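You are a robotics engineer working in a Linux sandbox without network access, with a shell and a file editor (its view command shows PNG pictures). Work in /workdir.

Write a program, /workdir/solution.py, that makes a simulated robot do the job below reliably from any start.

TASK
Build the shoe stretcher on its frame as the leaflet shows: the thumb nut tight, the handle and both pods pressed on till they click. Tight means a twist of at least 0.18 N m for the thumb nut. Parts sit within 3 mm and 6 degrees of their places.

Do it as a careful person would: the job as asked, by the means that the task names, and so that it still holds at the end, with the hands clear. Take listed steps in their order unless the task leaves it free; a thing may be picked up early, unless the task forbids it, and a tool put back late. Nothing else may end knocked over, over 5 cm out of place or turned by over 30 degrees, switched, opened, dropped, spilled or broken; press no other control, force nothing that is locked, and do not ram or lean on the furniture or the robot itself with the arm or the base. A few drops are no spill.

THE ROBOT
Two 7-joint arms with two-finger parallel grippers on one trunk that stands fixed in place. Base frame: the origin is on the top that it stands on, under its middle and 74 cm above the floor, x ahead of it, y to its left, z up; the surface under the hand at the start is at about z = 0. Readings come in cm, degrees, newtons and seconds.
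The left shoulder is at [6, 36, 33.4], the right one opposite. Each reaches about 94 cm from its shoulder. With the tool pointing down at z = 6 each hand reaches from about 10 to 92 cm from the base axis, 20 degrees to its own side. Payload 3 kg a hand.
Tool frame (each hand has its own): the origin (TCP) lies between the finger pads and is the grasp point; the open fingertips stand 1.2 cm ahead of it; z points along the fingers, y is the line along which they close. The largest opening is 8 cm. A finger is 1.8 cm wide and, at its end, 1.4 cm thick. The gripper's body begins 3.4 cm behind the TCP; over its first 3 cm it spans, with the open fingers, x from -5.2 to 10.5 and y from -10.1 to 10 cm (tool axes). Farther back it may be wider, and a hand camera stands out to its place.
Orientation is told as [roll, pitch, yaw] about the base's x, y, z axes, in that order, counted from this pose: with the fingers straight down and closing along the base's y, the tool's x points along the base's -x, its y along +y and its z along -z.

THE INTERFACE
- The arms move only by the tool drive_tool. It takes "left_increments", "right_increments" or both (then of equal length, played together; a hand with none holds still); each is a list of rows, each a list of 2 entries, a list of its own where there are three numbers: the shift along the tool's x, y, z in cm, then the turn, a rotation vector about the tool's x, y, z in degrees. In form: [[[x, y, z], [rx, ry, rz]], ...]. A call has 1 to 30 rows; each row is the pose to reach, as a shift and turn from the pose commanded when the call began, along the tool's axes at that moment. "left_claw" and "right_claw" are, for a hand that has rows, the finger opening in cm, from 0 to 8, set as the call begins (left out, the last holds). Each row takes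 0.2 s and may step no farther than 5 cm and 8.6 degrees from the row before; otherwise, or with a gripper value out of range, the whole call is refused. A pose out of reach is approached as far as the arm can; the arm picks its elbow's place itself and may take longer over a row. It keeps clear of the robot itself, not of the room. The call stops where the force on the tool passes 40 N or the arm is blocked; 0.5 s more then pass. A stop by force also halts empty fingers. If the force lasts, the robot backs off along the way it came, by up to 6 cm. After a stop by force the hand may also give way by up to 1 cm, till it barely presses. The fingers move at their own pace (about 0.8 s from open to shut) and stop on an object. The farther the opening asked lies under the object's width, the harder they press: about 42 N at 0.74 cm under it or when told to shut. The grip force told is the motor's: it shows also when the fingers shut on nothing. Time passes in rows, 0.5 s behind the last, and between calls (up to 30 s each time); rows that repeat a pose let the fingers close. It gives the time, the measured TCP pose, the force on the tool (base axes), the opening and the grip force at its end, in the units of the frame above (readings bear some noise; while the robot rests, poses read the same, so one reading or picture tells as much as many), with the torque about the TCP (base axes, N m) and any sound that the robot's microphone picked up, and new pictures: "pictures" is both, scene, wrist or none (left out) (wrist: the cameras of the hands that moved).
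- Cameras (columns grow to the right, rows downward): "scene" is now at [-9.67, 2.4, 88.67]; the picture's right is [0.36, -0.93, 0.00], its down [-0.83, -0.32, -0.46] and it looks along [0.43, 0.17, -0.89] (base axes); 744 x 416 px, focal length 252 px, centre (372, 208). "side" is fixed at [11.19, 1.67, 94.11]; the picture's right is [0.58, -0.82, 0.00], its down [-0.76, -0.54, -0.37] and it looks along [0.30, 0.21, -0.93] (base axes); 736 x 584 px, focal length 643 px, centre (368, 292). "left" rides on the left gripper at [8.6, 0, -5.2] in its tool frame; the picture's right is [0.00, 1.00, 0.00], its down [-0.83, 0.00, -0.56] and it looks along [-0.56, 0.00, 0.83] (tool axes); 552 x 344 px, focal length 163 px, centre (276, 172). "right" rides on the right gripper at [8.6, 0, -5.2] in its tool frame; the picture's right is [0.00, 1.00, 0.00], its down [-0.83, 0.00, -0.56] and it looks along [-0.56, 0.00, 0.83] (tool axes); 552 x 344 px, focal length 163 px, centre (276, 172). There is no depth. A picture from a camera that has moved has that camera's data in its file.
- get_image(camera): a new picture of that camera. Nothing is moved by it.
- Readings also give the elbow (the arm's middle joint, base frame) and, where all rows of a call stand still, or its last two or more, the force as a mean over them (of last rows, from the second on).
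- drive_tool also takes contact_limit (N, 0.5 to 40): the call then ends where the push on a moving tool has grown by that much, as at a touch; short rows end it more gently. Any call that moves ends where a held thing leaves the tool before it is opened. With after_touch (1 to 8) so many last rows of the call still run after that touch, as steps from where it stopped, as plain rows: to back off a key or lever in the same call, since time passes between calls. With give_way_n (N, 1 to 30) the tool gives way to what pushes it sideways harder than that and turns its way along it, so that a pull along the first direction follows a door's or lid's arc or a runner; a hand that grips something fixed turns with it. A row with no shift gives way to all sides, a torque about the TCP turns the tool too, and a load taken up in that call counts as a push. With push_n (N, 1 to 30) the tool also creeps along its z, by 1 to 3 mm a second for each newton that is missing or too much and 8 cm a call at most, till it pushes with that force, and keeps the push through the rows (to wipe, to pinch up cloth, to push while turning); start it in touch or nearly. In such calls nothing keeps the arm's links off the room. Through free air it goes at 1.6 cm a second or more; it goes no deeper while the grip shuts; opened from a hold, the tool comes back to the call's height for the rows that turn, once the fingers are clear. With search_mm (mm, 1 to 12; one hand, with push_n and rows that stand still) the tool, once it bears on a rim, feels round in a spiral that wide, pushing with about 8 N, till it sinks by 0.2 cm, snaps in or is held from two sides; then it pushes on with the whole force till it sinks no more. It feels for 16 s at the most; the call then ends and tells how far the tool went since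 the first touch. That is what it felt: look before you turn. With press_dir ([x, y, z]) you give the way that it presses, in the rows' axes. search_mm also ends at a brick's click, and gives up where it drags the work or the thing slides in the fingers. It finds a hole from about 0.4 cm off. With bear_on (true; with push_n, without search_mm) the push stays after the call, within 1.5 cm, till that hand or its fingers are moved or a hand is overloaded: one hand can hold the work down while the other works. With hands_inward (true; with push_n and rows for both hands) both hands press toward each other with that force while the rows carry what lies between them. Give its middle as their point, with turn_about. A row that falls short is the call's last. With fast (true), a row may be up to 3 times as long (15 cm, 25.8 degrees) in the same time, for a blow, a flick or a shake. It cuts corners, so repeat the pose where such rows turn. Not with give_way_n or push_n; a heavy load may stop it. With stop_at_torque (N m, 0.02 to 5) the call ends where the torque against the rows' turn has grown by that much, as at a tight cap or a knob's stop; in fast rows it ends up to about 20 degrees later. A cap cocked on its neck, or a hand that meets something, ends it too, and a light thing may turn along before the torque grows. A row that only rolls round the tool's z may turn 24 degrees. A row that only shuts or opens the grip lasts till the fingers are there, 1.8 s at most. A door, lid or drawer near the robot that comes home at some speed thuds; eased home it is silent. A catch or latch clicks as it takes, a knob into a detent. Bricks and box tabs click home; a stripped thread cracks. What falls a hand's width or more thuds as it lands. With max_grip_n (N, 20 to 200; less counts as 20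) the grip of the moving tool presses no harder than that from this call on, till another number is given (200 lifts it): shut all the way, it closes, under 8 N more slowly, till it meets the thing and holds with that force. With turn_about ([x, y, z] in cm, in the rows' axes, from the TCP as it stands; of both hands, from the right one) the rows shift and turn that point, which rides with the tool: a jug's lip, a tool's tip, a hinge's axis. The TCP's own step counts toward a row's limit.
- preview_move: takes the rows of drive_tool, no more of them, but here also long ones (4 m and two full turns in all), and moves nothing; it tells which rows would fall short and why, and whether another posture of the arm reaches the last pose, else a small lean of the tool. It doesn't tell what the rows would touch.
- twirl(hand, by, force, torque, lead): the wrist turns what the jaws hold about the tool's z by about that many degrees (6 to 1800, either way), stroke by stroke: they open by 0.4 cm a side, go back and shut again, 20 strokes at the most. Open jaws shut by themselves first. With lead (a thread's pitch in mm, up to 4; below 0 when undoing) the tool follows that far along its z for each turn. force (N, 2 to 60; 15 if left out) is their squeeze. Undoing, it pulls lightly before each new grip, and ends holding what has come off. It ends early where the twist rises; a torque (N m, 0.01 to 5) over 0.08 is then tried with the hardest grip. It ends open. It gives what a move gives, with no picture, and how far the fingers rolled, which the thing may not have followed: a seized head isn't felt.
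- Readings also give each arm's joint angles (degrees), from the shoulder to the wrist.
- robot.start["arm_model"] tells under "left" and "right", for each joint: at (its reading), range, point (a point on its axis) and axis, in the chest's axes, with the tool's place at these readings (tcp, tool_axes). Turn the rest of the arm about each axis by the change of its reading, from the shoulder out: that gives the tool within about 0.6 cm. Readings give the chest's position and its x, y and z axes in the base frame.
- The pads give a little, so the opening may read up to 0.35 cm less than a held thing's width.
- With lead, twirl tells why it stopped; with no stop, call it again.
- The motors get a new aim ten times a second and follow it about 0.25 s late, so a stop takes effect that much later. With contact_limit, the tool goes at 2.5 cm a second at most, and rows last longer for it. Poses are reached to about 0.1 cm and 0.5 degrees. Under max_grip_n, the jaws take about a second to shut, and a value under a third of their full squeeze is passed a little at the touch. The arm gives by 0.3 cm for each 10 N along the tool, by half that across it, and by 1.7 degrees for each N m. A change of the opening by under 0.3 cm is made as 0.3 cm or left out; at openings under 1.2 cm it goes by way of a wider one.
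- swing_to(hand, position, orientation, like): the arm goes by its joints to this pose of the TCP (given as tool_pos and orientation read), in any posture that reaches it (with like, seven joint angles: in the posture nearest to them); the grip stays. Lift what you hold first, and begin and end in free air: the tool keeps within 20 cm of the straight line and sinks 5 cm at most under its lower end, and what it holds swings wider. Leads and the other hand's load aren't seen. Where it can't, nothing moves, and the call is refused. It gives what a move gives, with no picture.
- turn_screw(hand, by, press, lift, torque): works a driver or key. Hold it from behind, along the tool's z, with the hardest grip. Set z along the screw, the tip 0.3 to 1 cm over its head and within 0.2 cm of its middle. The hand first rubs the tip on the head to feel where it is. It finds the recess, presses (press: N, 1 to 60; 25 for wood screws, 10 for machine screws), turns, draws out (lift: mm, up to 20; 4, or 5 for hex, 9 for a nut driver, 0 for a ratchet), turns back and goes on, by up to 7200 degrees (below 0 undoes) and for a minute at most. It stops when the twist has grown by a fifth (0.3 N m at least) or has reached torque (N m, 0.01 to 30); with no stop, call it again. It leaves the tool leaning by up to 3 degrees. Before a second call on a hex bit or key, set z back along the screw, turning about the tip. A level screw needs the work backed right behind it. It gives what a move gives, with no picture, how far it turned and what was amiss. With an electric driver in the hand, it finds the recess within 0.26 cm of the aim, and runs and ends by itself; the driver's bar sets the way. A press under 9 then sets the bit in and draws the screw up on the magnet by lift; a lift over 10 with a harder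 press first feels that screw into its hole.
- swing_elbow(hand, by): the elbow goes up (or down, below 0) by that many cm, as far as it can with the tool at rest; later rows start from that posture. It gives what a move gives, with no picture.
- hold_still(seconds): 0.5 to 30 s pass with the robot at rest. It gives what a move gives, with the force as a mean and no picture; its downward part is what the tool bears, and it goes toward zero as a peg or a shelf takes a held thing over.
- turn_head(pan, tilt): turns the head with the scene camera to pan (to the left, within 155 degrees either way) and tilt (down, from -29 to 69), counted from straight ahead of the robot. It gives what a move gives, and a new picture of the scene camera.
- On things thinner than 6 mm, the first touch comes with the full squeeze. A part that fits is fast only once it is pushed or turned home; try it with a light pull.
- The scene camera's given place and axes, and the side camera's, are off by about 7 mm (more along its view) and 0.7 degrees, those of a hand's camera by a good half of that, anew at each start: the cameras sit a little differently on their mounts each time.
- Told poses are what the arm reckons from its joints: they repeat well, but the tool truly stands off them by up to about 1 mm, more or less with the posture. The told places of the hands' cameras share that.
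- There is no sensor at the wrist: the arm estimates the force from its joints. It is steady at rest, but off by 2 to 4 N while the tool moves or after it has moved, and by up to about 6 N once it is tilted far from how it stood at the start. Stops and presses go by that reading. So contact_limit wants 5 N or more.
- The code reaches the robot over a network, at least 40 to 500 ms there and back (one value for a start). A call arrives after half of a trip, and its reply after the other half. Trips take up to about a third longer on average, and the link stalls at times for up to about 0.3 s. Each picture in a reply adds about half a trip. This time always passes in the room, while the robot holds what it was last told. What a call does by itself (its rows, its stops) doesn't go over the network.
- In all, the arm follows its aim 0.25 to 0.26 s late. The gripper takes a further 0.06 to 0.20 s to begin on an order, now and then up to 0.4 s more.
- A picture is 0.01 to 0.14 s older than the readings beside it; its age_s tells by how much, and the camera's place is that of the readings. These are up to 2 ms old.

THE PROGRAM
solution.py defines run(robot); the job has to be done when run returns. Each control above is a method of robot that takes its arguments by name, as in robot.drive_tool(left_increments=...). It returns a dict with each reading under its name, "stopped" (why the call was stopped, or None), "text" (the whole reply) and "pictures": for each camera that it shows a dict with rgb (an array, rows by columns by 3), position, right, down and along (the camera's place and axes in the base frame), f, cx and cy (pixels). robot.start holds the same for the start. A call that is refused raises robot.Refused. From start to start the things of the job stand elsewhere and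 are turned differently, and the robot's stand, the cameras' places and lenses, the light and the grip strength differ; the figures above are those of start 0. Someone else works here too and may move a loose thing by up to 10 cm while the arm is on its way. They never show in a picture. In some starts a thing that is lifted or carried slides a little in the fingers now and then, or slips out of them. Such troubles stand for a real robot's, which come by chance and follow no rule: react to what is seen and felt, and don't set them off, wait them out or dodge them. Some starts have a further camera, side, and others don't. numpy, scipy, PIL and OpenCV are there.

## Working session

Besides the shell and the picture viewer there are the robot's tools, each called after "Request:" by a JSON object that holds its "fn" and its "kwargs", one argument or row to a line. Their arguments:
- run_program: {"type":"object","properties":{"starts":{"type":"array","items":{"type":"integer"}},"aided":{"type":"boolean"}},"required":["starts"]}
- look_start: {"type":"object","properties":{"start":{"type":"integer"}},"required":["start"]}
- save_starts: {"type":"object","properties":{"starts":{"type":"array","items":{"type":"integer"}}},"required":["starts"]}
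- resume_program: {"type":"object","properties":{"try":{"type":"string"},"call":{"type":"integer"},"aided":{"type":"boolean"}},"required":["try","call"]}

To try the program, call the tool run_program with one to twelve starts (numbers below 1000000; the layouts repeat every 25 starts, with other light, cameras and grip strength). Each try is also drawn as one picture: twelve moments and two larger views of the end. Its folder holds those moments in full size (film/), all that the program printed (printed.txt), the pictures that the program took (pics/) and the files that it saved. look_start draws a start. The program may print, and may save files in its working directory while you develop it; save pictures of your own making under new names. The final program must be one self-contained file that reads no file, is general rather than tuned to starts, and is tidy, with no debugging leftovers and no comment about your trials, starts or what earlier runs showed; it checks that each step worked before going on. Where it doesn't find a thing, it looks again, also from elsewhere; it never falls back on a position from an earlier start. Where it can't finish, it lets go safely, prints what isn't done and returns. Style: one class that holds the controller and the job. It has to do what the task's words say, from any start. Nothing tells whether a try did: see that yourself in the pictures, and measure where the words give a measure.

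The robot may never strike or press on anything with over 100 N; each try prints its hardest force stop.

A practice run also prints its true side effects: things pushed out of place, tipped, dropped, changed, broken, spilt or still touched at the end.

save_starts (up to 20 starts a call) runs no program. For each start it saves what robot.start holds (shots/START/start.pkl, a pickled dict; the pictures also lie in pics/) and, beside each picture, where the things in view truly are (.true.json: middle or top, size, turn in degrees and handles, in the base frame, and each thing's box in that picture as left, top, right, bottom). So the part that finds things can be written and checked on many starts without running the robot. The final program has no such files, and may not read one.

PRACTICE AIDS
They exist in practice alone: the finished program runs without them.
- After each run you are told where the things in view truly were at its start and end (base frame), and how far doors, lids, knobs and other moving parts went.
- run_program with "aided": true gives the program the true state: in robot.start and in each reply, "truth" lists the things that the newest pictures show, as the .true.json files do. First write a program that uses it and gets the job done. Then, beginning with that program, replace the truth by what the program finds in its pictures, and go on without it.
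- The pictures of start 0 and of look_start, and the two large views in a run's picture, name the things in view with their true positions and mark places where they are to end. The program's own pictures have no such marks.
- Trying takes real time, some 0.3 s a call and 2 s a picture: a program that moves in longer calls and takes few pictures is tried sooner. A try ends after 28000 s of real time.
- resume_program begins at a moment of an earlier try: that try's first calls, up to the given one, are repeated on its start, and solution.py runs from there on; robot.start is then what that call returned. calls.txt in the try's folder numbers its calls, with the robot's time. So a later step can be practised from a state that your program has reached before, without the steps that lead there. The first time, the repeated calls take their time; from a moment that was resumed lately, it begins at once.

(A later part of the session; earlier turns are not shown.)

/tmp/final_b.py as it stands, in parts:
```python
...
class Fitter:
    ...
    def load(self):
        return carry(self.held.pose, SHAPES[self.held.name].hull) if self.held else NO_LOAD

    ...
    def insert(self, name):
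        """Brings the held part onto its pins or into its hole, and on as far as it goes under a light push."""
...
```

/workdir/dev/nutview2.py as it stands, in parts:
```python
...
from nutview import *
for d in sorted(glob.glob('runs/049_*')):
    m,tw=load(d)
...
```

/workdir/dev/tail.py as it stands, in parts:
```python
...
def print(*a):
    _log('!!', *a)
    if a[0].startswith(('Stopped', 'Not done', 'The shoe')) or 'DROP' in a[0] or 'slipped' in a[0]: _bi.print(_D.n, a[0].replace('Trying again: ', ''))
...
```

Request:
{"fn": "run_program", "kwargs": {
  "starts": [801,802,804,806,808,810,812,813,815,817,819,821]
}}

```text
start 801: the program ran to its end; ended at 760 s after 295 calls; force stops 0; side effects: none; picture: runs/051_start801/film.png
truly, at the start (base frame, cm): left toe half middle [46.1, 3.6, 2.2], turned -88.0 degrees; right toe half middle [23.9, 3.3, 2.2], turned -97.0 degrees; heel block middle [38.8, 43.5, 2.2], turned -154.0 degrees; cone spindle middle [27.8, 25.8, 2.6], turned 88.0 degrees; knurled wheel middle [49.8, 35.5, 3.4], turned 148.0 degrees; yoke plate middle [49.9, 29.2, 1.8], turned -89.0 degrees; thumb nut middle [46.7, 15.4, 1.1], turned 96.0 degrees; stretcher handle middle [28.2, 39.5, 2.6], turned 88.0 degrees; white bunion pod middle [29.6, 9.7, 0.8], turned -5.0 degrees; blue bunion pod middle [36.8, -6.9, 0.8], turned 134.0 degrees; leaflet middle [64.6, 17.0, 13.3], turned -90.0 degrees; green strap middle [43.5, 61.5, 0.4]; green strap end middle [53.3, 61.6, 0.6], turned -90.0 degrees; green strap end middle [33.7, 61.6, 0.6], turned -90.0 degrees; wing nut middle [52.3, -20.1, 1.2], turned -90.0 degrees; red strap middle [43.5, 67.6, 0.4]
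truly, at the end (base frame, cm): left toe half middle [38.8, 8.3, 3.6], turned -91.0 degrees; right toe half middle [34.2, 8.3, 3.6], turned -90.0 degrees; heel block middle [36.5, 21.9, 3.6], turned -90.0 degrees; cone spindle middle [36.5, 21.0, 3.8], turned 179.0 degrees; knurled wheel middle [36.6, 27.0, 3.7], turned 0.0 degrees; yoke plate middle [36.5, 11.6, 5.9], turned -90.0 degrees; thumb nut middle [36.5, 10.5, 6.8], turned 2.0 degrees; stretcher handle middle [36.6, 30.3, 3.8], turned 173.0 degrees; white bunion pod middle [39.0, 7.3, 4.3], turned -76.0 degrees; blue bunion pod middle [34.0, 6.4, 4.0], turned -130.0 degrees; stretcher frame middle [36.5, 14.7, 4.0], turned -90.0 degrees; spindle rest middle [27.9, 29.3, 1.2], turned -92.0 degrees; pale lift middle [36.4, -18.0, 0.4], turned -95.0 degrees; dark lift middle [27.5, -17.9, 0.4], turned -83.0 degrees; fittings board middle [50.0, 25.5, 1.0], turned -89.0 degrees; leaflet middle [64.6, 17.0, 13.3], turned -90.0 degrees
The shoe stretcher is built.

start 802: the program ran to its end; ended at 890 s after 341 calls; force stops 0; side effects: none; picture: runs/051_start802/film.png
truly, at the start (base frame, cm): left toe half middle [44.9, -10.6, 2.2], turned -79.0 degrees; right toe half middle [21.5, -8.0, 2.2], turned -98.0 degrees; heel block middle [48.1, 39.9, 2.2], turned 6.0 degrees; cone spindle middle [24.1, 20.3, 2.6], turned 87.0 degrees; knurled wheel middle [45.2, 29.8, 3.4], turned 97.0 degrees; yoke plate middle [45.9, 23.5, 1.8], turned -83.0 degrees; thumb nut middle [28.9, 1.8, 0.7], turned -125.0 degrees; stretcher handle middle [24.8, 34.0, 2.6], turned 87.0 degrees; white bunion pod middle [27.6, 20.5, 0.8], turned -11.0 degrees; blue bunion pod middle [31.3, -8.0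, 0.8], turned 84.0 degrees; leaflet middle [64.6, 12.0, 13.3], turned -90.0 degrees; green strap end middle [53.3, 56.6, 0.6], turned -90.0 degrees; green strap middle [43.5, 56.5, 0.4]; red strap end middle [51.4, 62.6, 0.6], turned -90.0 degrees; red strap middle [43.5, 62.6, 0.4]; green strap end middle [33.7, 56.6, 0.6], turned -90.0 degrees
truly, at the end (base frame, cm): left toe half middle [38.7, 3.3, 3.6], turned -90.0 degrees; right toe half middle [34.1, 3.3, 3.6], turned -90.0 degrees; heel block middle [36.5, 17.0, 3.6], turned -90.0 degrees; cone spindle middle [36.5, 16.1, 3.8], turned 0.0 degrees; knurled wheel middle [36.5, 22.2, 3.7], turned 1.0 degrees; yoke plate middle [36.5, 6.6, 5.9], turned -90.0 degrees; thumb nut middle [36.5, 5.6, 6.8], turned 172.0 degrees; stretcher handle middle [36.5, 25.3, 3.8], turned 180.0 degrees; white bunion pod middle [38.9, 2.4, 4.3], turned -26.0 degrees; blue bunion pod middle [33.9, 1.4, 4.0], turned -144.0 degrees; stretcher frame middle [36.4, 9.7, 4.0], turned -90.0 degrees; fittings board middle [46.4, 19.9, 1.0], turned -83.0 degrees; pale lift middle [36.4, -23.0, 0.4], turned -95.0 degrees; dark lift middle [27.5, -22.9, 0.4], turned -83.0 degrees; spindle rest middle [24.4, 24.1, 1.2], turned -92.0 degrees; leaflet middle [64.6, 12.0, 13.3], turned -90.0 degrees
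The spindle does not lie where it seemed to.
Trying again: the heel slipped out of the fingers.
The shoe stretcher is built.

start 804: the program ran to its end; ended at 774 s after 289 calls; force stops 0; side effects: none; picture: runs/051_start804/film.png
truly, at the start (base frame, cm): left toe half middle [49.2, -9.4, 2.2], turned -109.0 degrees; right toe half middle [19.3, -1.5, 2.2], turned -88.0 degrees; heel block middle [45.6, 40.7, 2.2], turned -85.0 degrees; cone spindle middle [18.8, 18.5, 2.6], turned 78.0 degrees; knurled wheel middle [44.6, 27.9, 3.4], turned 91.0 degrees; yoke plate middle [44.7, 21.5, 1.8], turned -89.0 degrees; thumb nut middle [30.8, 30.0, 0.7], turned 9.0 degrees; stretcher handle middle [21.6, 32.0, 2.6], turned 78.0 degrees; white bunion pod middle [26.6, 0.0, 0.8], turned -89.0 degrees; blue bunion pod middle [30.3, 6.4, 0.8], turned 149.0 degrees; leaflet middle [64.6, 12.0, 13.3], turned -90.0 degrees; green strap end middle [53.3, 56.6, 0.6], turned -90.0 degrees; green strap middle [43.5, 56.5, 0.4]; red strap end middle [51.4, 62.6, 0.6], turned -90.0 degrees; red strap middle [43.5, 62.6, 0.4]; green strap end middle [33.7, 56.6, 0.6], turned -90.0 degrees
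truly, at the end (base frame, cm): left toe half middle [38.8, 3.3, 3.6], turned -90.0 degrees; right toe half middle [34.2, 3.3, 3.6], turned -90.0 degrees; heel block middle [36.5, 17.0, 3.6], turned -90.0 degrees; cone spindle middle [36.5, 16.1, 3.8], turned 1.0 degrees; knurled wheel middle [36.4, 21.9, 3.7], turned 1.0 degrees; yoke plate middle [36.5, 6.6, 5.9], turned -90.0 degrees; thumb nut middle [36.5, 5.5, 6.8], turned -3.0 degrees; stretcher handle middle [36.3, 25.3, 3.8], turned -179.0 degrees; white bunion pod middle [39.0, 2.3, 4.3], turned -69.0 degrees; blue bunion pod middle [34.1, 1.3, 4.0], turned -120.0 degrees; stretcher frame middle [36.5, 9.7, 4.0], turned -90.0 degrees; fittings board middle [44.7, 17.9, 1.0], turned -89.0 degrees; pale lift middle [36.4, -23.0, 0.4], turned -95.0 degrees; dark lift middle [27.5, -22.9, 0.4], turned -83.0 degrees; spindle rest middle [19.5, 22.0, 1.2], turned -102.0 degrees; leaflet middle [64.6, 12.0, 13.3], turned -90.0 degrees
The shoe stretcher is built.

start 806: the program ran to its end; ended at 906 s after 330 calls; force stops 0; side effects: none; picture: runs/051_start806/film.png
truly, at the start (base frame, cm): left toe half middle [45.6, 11.0, 2.2], turned -88.0 degrees; right toe half middle [26.7, 11.2, 2.2], turned -75.0 degrees; heel block middle [48.3, 55.8, 2.2], turned 108.0 degrees; cone spindle middle [21.9, 36.4, 2.6], turned 113.0 degrees; knurled wheel middle [44.9, 47.7, 3.4], turned 90.0 degrees; yoke plate middle [45.0, 41.4, 1.8], turned -90.0 degrees; thumb nut middle [36.3, 50.1, 0.7], turned -173.0 degrees; stretcher handle middle [16.6, 49.0, 2.6], turned 113.0 degrees; white bunion pod middle [34.7, 59.5, 0.8], turned -65.0 degrees; blue bunion pod middle [38.8,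 14.4, 0.8], turned -28.0 degrees; wing nut middle [52.3, -5.1, 1.2], turned -90.0 degrees; fittings board middle [45.0, 37.7, 1.0], turned -90.0 degrees; rubber top piece middle [45.0, -3.0, 0.4], turned -80.0 degrees; stretcher frame middle [36.5, 29.8, 4.0], turned -90.0 degrees; spindle rest middle [20.5, 39.7, 1.2], turned -67.0 degrees; leaflet middle [64.6, 32.0, 13.3], turned -90.0 degrees
truly, at the end (base frame, cm): left toe half middle [38.7, 23.4, 3.6], turned -90.0 degrees; right toe half middle [34.2, 23.4, 3.6], turned -90.0 degrees; heel block middle [36.4, 37.0, 3.6], turned -90.0 degrees; cone spindle middle [36.5, 36.1, 3.8], turned 0.0 degrees; knurled wheel middle [36.5, 42.0, 3.7], turned 2.0 degrees; yoke plate middle [36.5, 26.6, 5.9], turned -90.0 degrees; thumb nut middle [36.5, 25.6, 6.8], turned 107.0 degrees; stretcher handle middle [36.5, 45.3, 3.8], turned 178.0 degrees; white bunion pod middle [38.9, 22.4, 4.3], turned -60.0 degrees; blue bunion pod middle [34.0, 21.4, 4.0], turned -139.0 degrees; stretcher frame middle [36.4, 29.7, 4.0], turned -90.0 degrees; fittings board middle [45.0, 37.7, 1.0], turned -90.0 degrees; leaflet middle [64.6, 32.0, 13.3], turned -90.0 degrees; pale lift middle [36.3, -3.0, 0.4], turned -95.0 degrees; rubber top piece middle [45.0, -3.0, 0.4], turned -80.0 degrees; dark lift middle [27.5, -2.9, 0.4], turned -83.0 degrees
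The handle does not lie where it seemed to.
Trying again: the blue pod did not come between the fingers.
The blue pod does not lie where it seemed to.
The shoe stretcher is built.

start 808: the program ran to its end; ended at 726 s after 295 calls; force stops 0; side effects: none; picture: runs/051_start808/film.png
truly, at the start (base frame, cm): left toe half middle [50.5, -8.2, 2.2], turned -88.0 degrees; right toe half middle [27.5, -9.5, 2.2], turned -121.0 degrees; heel block middle [34.4, 32.2, 2.2], turned -42.0 degrees; cone spindle middle [18.5, 16.8, 2.6], turned 73.0 degrees; knurled wheel middle [48.5, 28.4, 3.4], turned 94.0 degrees; yoke plate middle [48.9, 22.1, 1.8], turned -86.0 degrees; thumb nut middle [41.9, 31.4, 0.7], turned -110.0 degrees; stretcher handle middle [22.5, 30.0, 2.6], turned 73.0 degrees; white bunion pod middle [42.9, 36.3, 0.8], turned 123.0 degrees; blue bunion pod middle [41.6, -5.5, 0.8], turned -86.0 degrees; leaflet middle [64.6, 12.0, 13.3], turned -90.0 degrees; green strap middle [43.5, 56.5, 0.4]; green strap end middle [33.7, 56.6, 0.6], turned -90.0 degrees; red strap middle [43.5, 62.6, 0.4]; fittings board middle [49.1, 18.4, 1.0], turned -86.0 degrees; red strap end middle [35.6, 62.6, 0.6], turned -90.0 degrees
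truly, at the end (base frame, cm): left toe half middle [38.7, 3.3, 3.6], turned -90.0 degrees; right toe half middle [34.2, 3.3, 3.6], turned -90.0 degrees; heel block middle [36.4, 17.0, 3.6], turned -90.0 degrees; cone spindle middle [36.4, 16.0, 3.8], turned 1.0 degrees; knurled wheel middle [36.4, 22.0, 3.7], turned 1.0 degrees; yoke plate middle [36.5, 6.6, 5.9], turned -90.0 degrees; thumb nut middle [36.4, 5.5, 6.8], turned -125.0 degrees; stretcher handle middle [36.3, 25.3, 3.8], turned 180.0 degrees; white bunion pod middle [38.9, 2.3, 4.3], turned -65.0 degrees; blue bunion pod middle [34.0, 1.3, 4.0], turned -140.0 degrees; stretcher frame middle [36.4, 9.7, 4.0], turned -90.0 degrees; fittings board middle [49.1, 18.4, 1.0], turned -86.0 degrees; spindle rest middle [19.6, 20.3, 1.2], turned -107.0 degrees; pale lift middle [36.4, -23.0, 0.4], turned -95.0 degrees; dark lift middle [27.5, -22.9, 0.4], turned -83.0 degrees; leaflet middle [64.6, 12.0, 13.3], turned -90.0 degrees
The shoe stretcher is built.

start 810: the program ran to its end; ended at 833 s after 340 calls; force stops 0; side effects: none; picture: runs/051_start810/film.png
truly, at the start (base frame, cm): left toe half middle [49.1, -10.6, 2.2], turned -80.0 degrees; right toe half middle [25.4, -1.6, 2.2], turned -123.0 degrees; heel block middle [49.7, 37.4, 2.2], turned -163.0 degrees; cone spindle middle [20.5, 20.4, 2.6], turned 72.0 degrees; knurled wheel middle [49.6, 27.1, 3.4], turned 87.0 degrees; yoke plate middle [49.3, 20.8, 1.8], turned -93.0 degrees; thumb nut middle [38.5, 29.6, 0.7], turned -173.0 degrees; stretcher handle middle [24.8, 33.4, 2.6], turned 72.0 degrees; white bunion pod middle [31.8, 26.3, 0.8], turned 111.0 degrees; blue bunion pod middle [42.9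, 22.3, 0.8], turned 123.0 degrees; leaflet middle [64.6, 12.0, 13.3], turned -90.0 degrees; green strap middle [43.5, 56.5, 0.4]; green strap end middle [53.3, 56.6, 0.6], turned -90.0 degrees; green strap end middle [33.7, 56.6, 0.6], turned -90.0 degrees; red strap middle [43.5, 62.6, 0.4]; red strap end middle [51.4, 62.6, 0.6], turned -90.0 degrees
truly, at the end (base frame, cm): left toe half middle [38.7, 3.3, 3.6], turned -90.0 degrees; right toe half middle [34.1, 3.3, 3.6], turned -90.0 degrees; heel block middle [36.4, 16.9, 3.6], turned -90.0 degrees; cone spindle middle [36.4, 16.0, 3.8], turned 180.0 degrees; knurled wheel middle [36.4, 21.9, 3.7], turned 0.0 degrees; yoke plate middle [36.5, 6.6, 5.9], turned -90.0 degrees; thumb nut middle [36.5, 5.5, 6.8], turned 142.0 degrees; stretcher handle middle [36.5, 25.3, 3.8], turned 179.0 degrees; white bunion pod middle [38.9, 2.3, 4.3], turned -57.0 degrees; blue bunion pod middle [33.9, 1.3, 4.0], turned -148.0 degrees; stretcher frame middle [36.5, 9.7, 4.0], turned -90.0 degrees; fittings board middle [49.0, 17.1, 1.0], turned -92.0 degrees; pale lift middle [36.3, -23.0, 0.4], turned -95.0 degrees; dark lift middle [27.5, -22.9, 0.4], turned -83.0 degrees; spindle rest middle [21.8, 23.7, 1.2], turned -108.0 degrees; leaflet middle [64.6, 12.0, 13.3], turned -90.0 degrees
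The white pod does not lie where it seemed to.
The shoe stretcher is built.

start 812: the program ran to its end; ended at 850 s after 284 calls; force stops 0; side effects: none; picture: runs/051_start812/film.png
truly, at the start (base frame, cm): left toe half middle [43.7, -5.9, 2.2], turned -88.0 degrees; right toe half middle [22.6, -1.4, 2.2], turned -117.0 degrees; heel block middle [35.2, 34.8, 2.2], turned -174.0 degrees; cone spindle middle [20.0, 17.1, 2.6], turned 76.0 degrees; knurled wheel middle [47.4, 28.7, 3.4], turned 95.0 degrees; yoke plate middle [48.0, 22.3, 1.8], turned -85.0 degrees; thumb nut middle [31.0, 27.3, 0.7], turned -150.0 degrees; stretcher handle middle [23.3, 30.4, 2.6], turned 76.0 degrees; white bunion pod middle [32.4, -7.5, 0.8], turned -106.0 degrees; blue bunion pod middle [38.0, 28.6, 0.8], turned 7.0 degrees; leaflet middle [64.6, 12.0, 13.3], turned -90.0 degrees; green strap middle [43.5, 56.5, 0.4]; green strap end middle [53.3, 56.6, 0.6], turned -90.0 degrees; green strap end middle [33.7, 56.6, 0.6], turned -90.0 degrees; red strap middle [43.5, 62.6, 0.4]; red strap end middle [51.4, 62.6, 0.6], turned -90.0 degrees
truly, at the end (base frame, cm): left toe half middle [38.7, 3.2, 3.6], turned -90.0 degrees; right toe half middle [34.1, 3.2, 3.6], turned -90.0 degrees; heel block middle [36.5, 17.0, 3.6], turned -90.0 degrees; cone spindle middle [36.4, 16.0, 3.8], turned 179.0 degrees; knurled wheel middle [36.5, 22.0, 3.7], turned 179.0 degrees; yoke plate middle [36.4, 6.5, 5.9], turned -90.0 degrees; thumb nut middle [36.4, 5.5, 6.8], turned -176.0 degrees; stretcher handle middle [36.5, 25.3, 3.8], turned 180.0 degrees; white bunion pod middle [38.9, 2.3, 4.3], turned -70.0 degrees; blue bunion pod middle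 [33.9, 1.3, 4.0], turned -128.0 degrees; stretcher frame middle [36.4, 9.7, 4.0], turned -90.0 degrees; fittings board middle [48.4, 18.7, 1.0], turned -85.0 degrees; spindle rest middle [20.9, 20.6, 1.2], turned -104.0 degrees; pale lift middle [36.4, -23.0, 0.4], turned -95.0 degrees; dark lift middle [27.5, -22.9, 0.4], turned -83.0 degrees; leaflet middle [64.6, 12.0, 13.3], turned -90.0 degrees
The shoe stretcher is built.

start 813: the program ran to its end; ended at 886 s after 338 calls; force stops 0; side effects: none; picture: runs/051_start813/film.png
truly, at the start (base frame, cm): left toe half middle [43.1, -5.1, 2.2], turned -90.0 degrees; right toe half middle [19.9, -4.6, 2.2], turned -100.0 degrees; heel block middle [34.6, 28.9, 2.2], turned -138.0 degrees; cone spindle middle [17.5, 14.8, 2.6], turned 66.0 degrees; knurled wheel middle [43.6, 33.3, 3.4], turned 101.0 degrees; yoke plate middle [44.8, 27.1, 1.8], turned -79.0 degrees; thumb nut middle [41.5, 40.4, 0.7], turned -81.0 degrees; stretcher handle middle [23.1, 27.3, 2.6], turned 66.0 degrees; white bunion pod middle [54.4, 36.0, 0.8], turned 7.0 degrees; blue bunion pod middle [62.1, 38.2, 0.8], turned -135.0 degrees; leaflet middle [64.6, 12.0, 13.3], turned -90.0 degrees; stretcher frame middle [36.5, 9.8, 4.0], turned -90.0 degrees; fittings board middle [45.5, 23.5, 1.0], turned -79.0 degrees; green strap middle [43.5, 56.5, 0.4]; green strap end middle [53.3, 56.6, 0.6], turned -90.0 degrees; green strap end middle [33.7, 56.6, 0.6], turned -90.0 degrees
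truly, at the end (base frame, cm): left toe half middle [38.7, 3.3, 3.6], turned -90.0 degrees; right toe half middle [34.2, 3.3, 3.6], turned -90.0 degrees; heel block middle [36.5, 16.9, 3.6], turned -91.0 degrees; cone spindle middle [36.5, 16.1, 3.8], turned 0.0 degrees; knurled wheel middle [36.4, 21.9, 3.7], turned 1.0 degrees; yoke plate middle [36.5, 6.6, 5.9], turned -90.0 degrees; thumb nut middle [36.4, 5.5, 6.8], turned -113.0 degrees; stretcher handle middle [36.5, 25.3, 3.8], turned 180.0 degrees; white bunion pod middle [38.9, 2.3, 4.3], turned -61.0 degrees; blue bunion pod middle [34.0, 1.3, 4.0], turned -145.0 degrees; stretcher frame middle [36.5, 9.7, 4.0], turned -90.0 degrees; spindle rest middle [19.0, 18.0, 1.2], turned -114.0 degrees; pale lift middle [36.3, -23.0, 0.4], turned -95.0 degrees; fittings board middle [45.5, 23.5, 1.0], turned -79.0 degrees; dark lift middle [27.5, -22.9, 0.4], turned -83.0 degrees; leaflet middle [64.6, 12.0, 13.3], turned -90.0 degrees
The shoe stretcher is built.

start 815: the program ran to its end; ended at 1521 s after 364 calls; force stops 0; side effects: none; picture: runs/051_start815/film.png
truly, at the start (base frame, cm): left toe half middle [48.2, -9.7, 2.2], turned -90.0 degrees; right toe half middle [22.0, -6.9, 2.2], turned -89.0 degrees; heel block middle [34.5, 35.4, 2.2], turned -118.0 degrees; cone spindle middle [22.2, 14.1, 2.6], turned 98.0 degrees; knurled wheel middle [48.5, 28.5, 3.4], turned 90.0 degrees; yoke plate middle [48.5, 22.2, 1.8], turned -90.0 degrees; thumb nut middle [30.3, 3.1, 0.7], turned -25.0 degrees; stretcher handle middle [20.3, 27.7, 2.6], turned 98.0 degrees; white bunion pod middle [52.5, 16.0, 0.8], turned 149.0 degrees; blue bunion pod middle [37.7, 26.5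, 0.8], turned 154.0 degrees; leaflet middle [64.6, 12.0, 13.3], turned -90.0 degrees; green strap end middle [53.3, 56.6, 0.6], turned -90.0 degrees; green strap middle [43.5, 56.5, 0.4]; red strap end middle [51.4, 62.6, 0.6], turned -90.0 degrees; red strap middle [43.5, 62.6, 0.4]; green strap end middle [33.7, 56.6, 0.6], turned -90.0 degrees
truly, at the end (base frame, cm): left toe half middle [38.8, 3.5, 3.6], turned -90.0 degrees; right toe half middle [34.2, 3.4, 3.6], turned -90.0 degrees; heel block middle [36.4, 17.1, 3.6], turned -90.0 degrees; cone spindle middle [36.5, 16.2, 3.8], turned 1.0 degrees; knurled wheel middle [36.4, 22.0, 3.7], turned 0.0 degrees; yoke plate middle [36.5, 6.7, 5.9], turned -90.0 degrees; thumb nut middle [36.4, 5.6, 6.8], turned -119.0 degrees; stretcher handle middle [36.4, 25.4, 3.8], turned -180.0 degrees; white bunion pod middle [38.9, 2.5, 4.3], turned -77.0 degrees; blue bunion pod middle [34.0, 1.5, 4.0], turned 105.0 degrees; stretcher frame middle [36.4, 9.8, 4.0], turned -90.0 degrees; pale lift middle [36.3, -23.0, 0.4], turned -95.0 degrees; dark lift middle [27.5, -22.9, 0.4], turned -83.0 degrees; spindle rest middle [21.7, 17.7, 1.2], turned -82.0 degrees; rubber top piece middle [45.0, -23.0, 0.4], turned -80.0 degrees; fittings board middle [48.5, 18.5, 1.0], turned -90.0 degrees
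The blue pod does not lie where it seemed to.
The white pod does not lie where it seemed to.
The shoe stretcher is built.

start 817: the program ran to its end; ended at 794 s after 312 calls; force stops 0; side effects: none; picture: runs/051_start817/film.png
truly, at the start (base frame, cm): left toe half middle [49.6, -4.7, 2.2], turned -105.0 degrees; right toe half middle [25.7, 1.6, 2.2], turned -97.0 degrees; heel block middle [39.1, 33.7, 2.2], turned 124.0 degrees; cone spindle middle [27.0, 22.1, 2.6], turned 99.0 degrees; knurled wheel middle [49.3, 27.6, 3.4], turned 93.0 degrees; yoke plate middle [49.6, 21.2, 1.8], turned -87.0 degrees; thumb nut middle [54.0, 43.0, 0.7], turned 42.0 degrees; stretcher handle middle [24.8, 35.6, 2.6], turned 99.0 degrees; white bunion pod middle [41.5, 26.9, 0.8], turned 137.0 degrees; blue bunion pod middle [31.4, 9.2, 0.8], turned 120.0 degrees; leaflet middle [64.6, 12.0, 13.3], turned -90.0 degrees; fittings board middle [49.8, 17.6, 1.0], turned -87.0 degrees; green strap middle [43.5, 56.5, 0.4]; green strap end middle [33.7, 56.6, 0.6], turned -90.0 degrees; red strap middle [43.5, 62.6, 0.4]; red strap end middle [35.6, 62.6, 0.6], turned -90.0 degrees
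truly, at the end (base frame, cm): left toe half middle [38.7, 3.3, 3.6], turned -90.0 degrees; right toe half middle [34.1, 3.3, 3.6], turned -90.0 degrees; heel block middle [36.4, 17.0, 3.6], turned -90.0 degrees; cone spindle middle [36.4, 16.1, 3.8], turned 1.0 degrees; knurled wheel middle [36.4, 21.9, 3.7], turned 1.0 degrees; yoke plate middle [36.4, 6.6, 5.9], turned -90.0 degrees; thumb nut middle [36.4, 5.6, 6.8], turned 6.0 degrees; stretcher handle middle [36.3, 25.3, 3.8], turned 180.0 degrees; white bunion pod middle [38.9, 2.3, 4.3], turned -61.0 degrees; blue bunion pod middle [33.9, 1.3, 4.0], turned -156.0 degrees; stretcher frame middle [36.4, 9.7, 4.0], turned -90.0 degrees; fittings board middle [49.8, 17.6, 1.0], turned -87.0 degrees; pale lift middle [36.3, -23.0, 0.4], turned -95.0 degrees; dark lift middle [27.5, -22.9, 0.4], turned -83.0 degrees; spindle rest middle [26.5, 25.6, 1.2], turned -81.0 degrees; leaflet middle [64.6, 12.0, 13.3], turned -90.0 degrees
The shoe stretcher is built.

start 819: the program ran to its end; ended at 834 s after 302 calls; force stops 0; side effects: none; picture: runs/051_start819/film.png
truly, at the start (base frame, cm): left toe half middle [43.0, -11.1, 2.2], turned -91.0 degrees; right toe half middle [27.4, -6.3, 2.2], turned -73.0 degrees; heel block middle [31.9, 27.7, 2.2], turned 144.0 degrees; cone spindle middle [20.2, 18.0, 2.6], turned 79.0 degrees; knurled wheel middle [48.8, 27.7, 3.4], turned 91.0 degrees; yoke plate middle [48.9, 21.4, 1.8], turned -89.0 degrees; thumb nut middle [40.8, 26.1, 0.7], turned 148.0 degrees; stretcher handle middle [22.8, 31.5, 2.6], turned 79.0 degrees; white bunion pod middle [29.8, 11.2, 0.8], turned 34.0 degrees; blue bunion pod middle [30.2, 35.4,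 0.8], turned 112.0 degrees; leaflet middle [64.6, 12.0, 13.3], turned -90.0 degrees; green strap end middle [53.3, 56.6, 0.6], turned -90.0 degrees; green strap middle [43.5, 56.5, 0.4]; red strap end middle [51.4, 62.6, 0.6], turned -90.0 degrees; red strap middle [43.5, 62.6, 0.4]; fittings board middle [48.9, 17.7, 1.0], turned -89.0 degrees
truly, at the end (base frame, cm): left toe half middle [38.9, 3.3, 3.6], turned -90.0 degrees; right toe half middle [34.3, 3.3, 3.6], turned -90.0 degrees; heel block middle [36.5, 16.9, 3.6], turned -90.0 degrees; cone spindle middle [36.5, 16.1, 3.8], turned 180.0 degrees; knurled wheel middle [36.5, 21.9, 3.7], turned 1.0 degrees; yoke plate middle [36.6, 6.5, 5.9], turned -90.0 degrees; thumb nut middle [36.6, 5.5, 6.8], turned 113.0 degrees; stretcher handle middle [36.5, 25.3, 3.8], turned -180.0 degrees; white bunion pod middle [39.1, 2.3, 4.3], turned -59.0 degrees; blue bunion pod middle [34.1, 1.3, 4.0], turned -133.0 degrees; stretcher frame middle [36.5, 9.7, 4.0], turned -90.0 degrees; fittings board middle [49.0, 17.7, 1.0], turned -89.0 degrees; pale lift middle [36.3, -23.0, 0.4], turned -95.0 degrees; spindle rest middle [20.9, 21.5, 1.2], turned -101.0 degrees; dark lift middle [27.5, -22.9, 0.4], turned -83.0 degrees; leaflet middle [64.6, 12.0, 13.3], turned -90.0 degrees
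The shoe stretcher is built.

start 821: the program ran to its end; ended at 869 s after 323 calls; force stops 0; side effects: none; picture: runs/051_start821/film.png
truly, at the start (base frame, cm): left toe half middle [48.9, -10.9, 2.2], turned -78.0 degrees; right toe half middle [28.4, -8.5, 2.2], turned -72.0 degrees; heel block middle [30.2, 39.6, 2.2], turned -100.0 degrees; cone spindle middle [26.0, 15.8, 2.6], turned 90.0 degrees; knurled wheel middle [44.0, 32.0, 3.4], turned 100.0 degrees; yoke plate middle [45.1, 25.7, 1.8], turned -80.0 degrees; thumb nut middle [48.6, 5.2, 0.7], turned 165.0 degrees; stretcher handle middle [26.0, 29.6, 2.6], turned 90.0 degrees; white bunion pod middle [20.1, 3.3, 0.8], turned -22.0 degrees; blue bunion pod middle [37.2, 31.7, 0.8], turned -54.0 degrees; leaflet middle [64.6, 12.0, 13.3], turned -90.0 degrees; green strap end middle [53.3, 56.6, 0.6], turned -90.0 degrees; green strap middle [43.5, 56.5, 0.4]; wing nut middle [52.3, -25.2, 1.2], turned -90.0 degrees; red strap end middle [51.4, 62.6, 0.6], turned -90.0 degrees; rubber top piece middle [45.0, -23.0, 0.4], turned -80.0 degrees
truly, at the end (base frame, cm): left toe half middle [38.8, 3.3, 3.6], turned -90.0 degrees; right toe half middle [34.3, 3.3, 3.6], turned -90.0 degrees; heel block middle [36.4, 17.0, 3.6], turned -90.0 degrees; cone spindle middle [36.5, 16.0, 3.8], turned -180.0 degrees; knurled wheel middle [36.4, 21.9, 3.7], turned -180.0 degrees; yoke plate middle [36.6, 6.6, 5.9], turned -90.0 degrees; thumb nut middle [36.5, 5.5, 6.8], turned 98.0 degrees; stretcher handle middle [36.3, 25.3, 3.8], turned -179.0 degrees; white bunion pod middle [39.0, 2.4, 4.3], turned -79.0 degrees; blue bunion pod middle [34.1, 1.3, 4.0], turned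 -148.0 degrees; stretcher frame middle [36.5, 9.7, 4.0], turned -90.0 degrees; spindle rest middle [26.1, 19.4, 1.2], turned -90.0 degrees; fittings board middle [45.7, 22.1, 1.0], turned -80.0 degrees; pale lift middle [36.3, -23.0, 0.4], turned -95.0 degrees; dark lift middle [27.5, -22.9, 0.4], turned -83.0 degrees; leaflet middle [64.6, 12.0, 13.3], turned -90.0 degrees
The shoe stretcher is built.
```

```bash
cd /workdir; cmp solution.py /tmp/final_b.py && echo same; python - <<'EOF'
import sys; sys.path.insert(0,'dev')
from nutview import *
ims=[]
for d in sorted(glob.glob('runs/049_*')+glob.glob('runs/051_*')):
    m,tw=load(d)
    if '051' in d: print(d[5:],[(n,round(t)) for n,t in tw])
    im=cv2.imread(m[max(m)])[20:300,106:446]; im=cv2.resize(im,(260,214)); cv2.putText(im,d[-3:],(5,20),0,0.7,(0,255,255),2); ims.append(im)
cv2.imwrite('pics/ends_final.png',np.vstack([np.hstack(ims[i:i+6]) for i in range(0,24,6)]))
EOF
grep -nE "open\(|pickle|truth|start ?[0-9]{1,}|debug|TODO" solution.py | head
```

```text
same
051_start801 [(191, 51), (194, 51), (197, 51), (200, 56)]
051_start802 [(201, 41), (204, 50), (207, 50), (210, 17)]
051_start804 [(176, 42), (179, 50), (182, 51), (185, 13)]
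051_start806 [(189, 42), (192, 51), (195, 52), (198, 54), (201, 12)]
051_start808 [(179, 50), (182, 50), (185, 51), (188, 14)]
051_start810 [(204, 50), (207, 51), (210, 51), (213, 17)]
051_start812 [(165, 42), (168, 43), (171, 52), (174, 74)]
051_start813 [(206, 41), (209, 60), (212, 51), (215, 13)]
051_start815 [(192, 41), (195, 51), (198, 50), (201, 57), (204, 56), (207, 57), (210, 55), (213, 58), (220, 59), (223, 59), (226, 54), (229, 57), (232, 46)]
051_start817 [(190, 41), (193, 51), (196, 49), (199, 27)]
051_start819 [(172, 51), (175, 51), (178, 51), (181, 16)]
051_start821 [(212, 42), (215, 51), (218, 50), (221, 26)]
```

View /workdir/pics/ends_final.png

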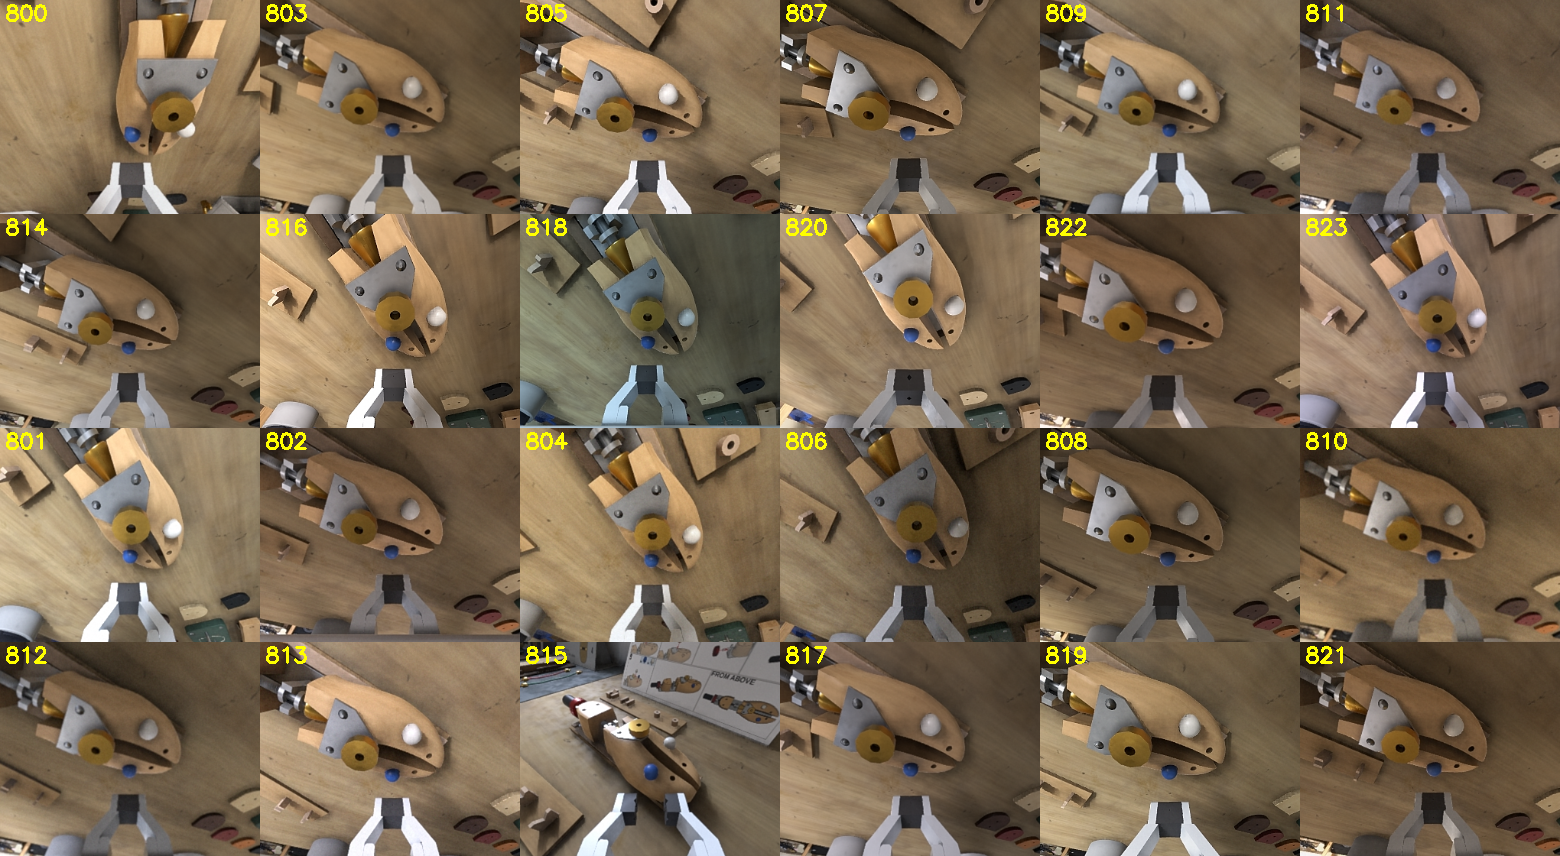

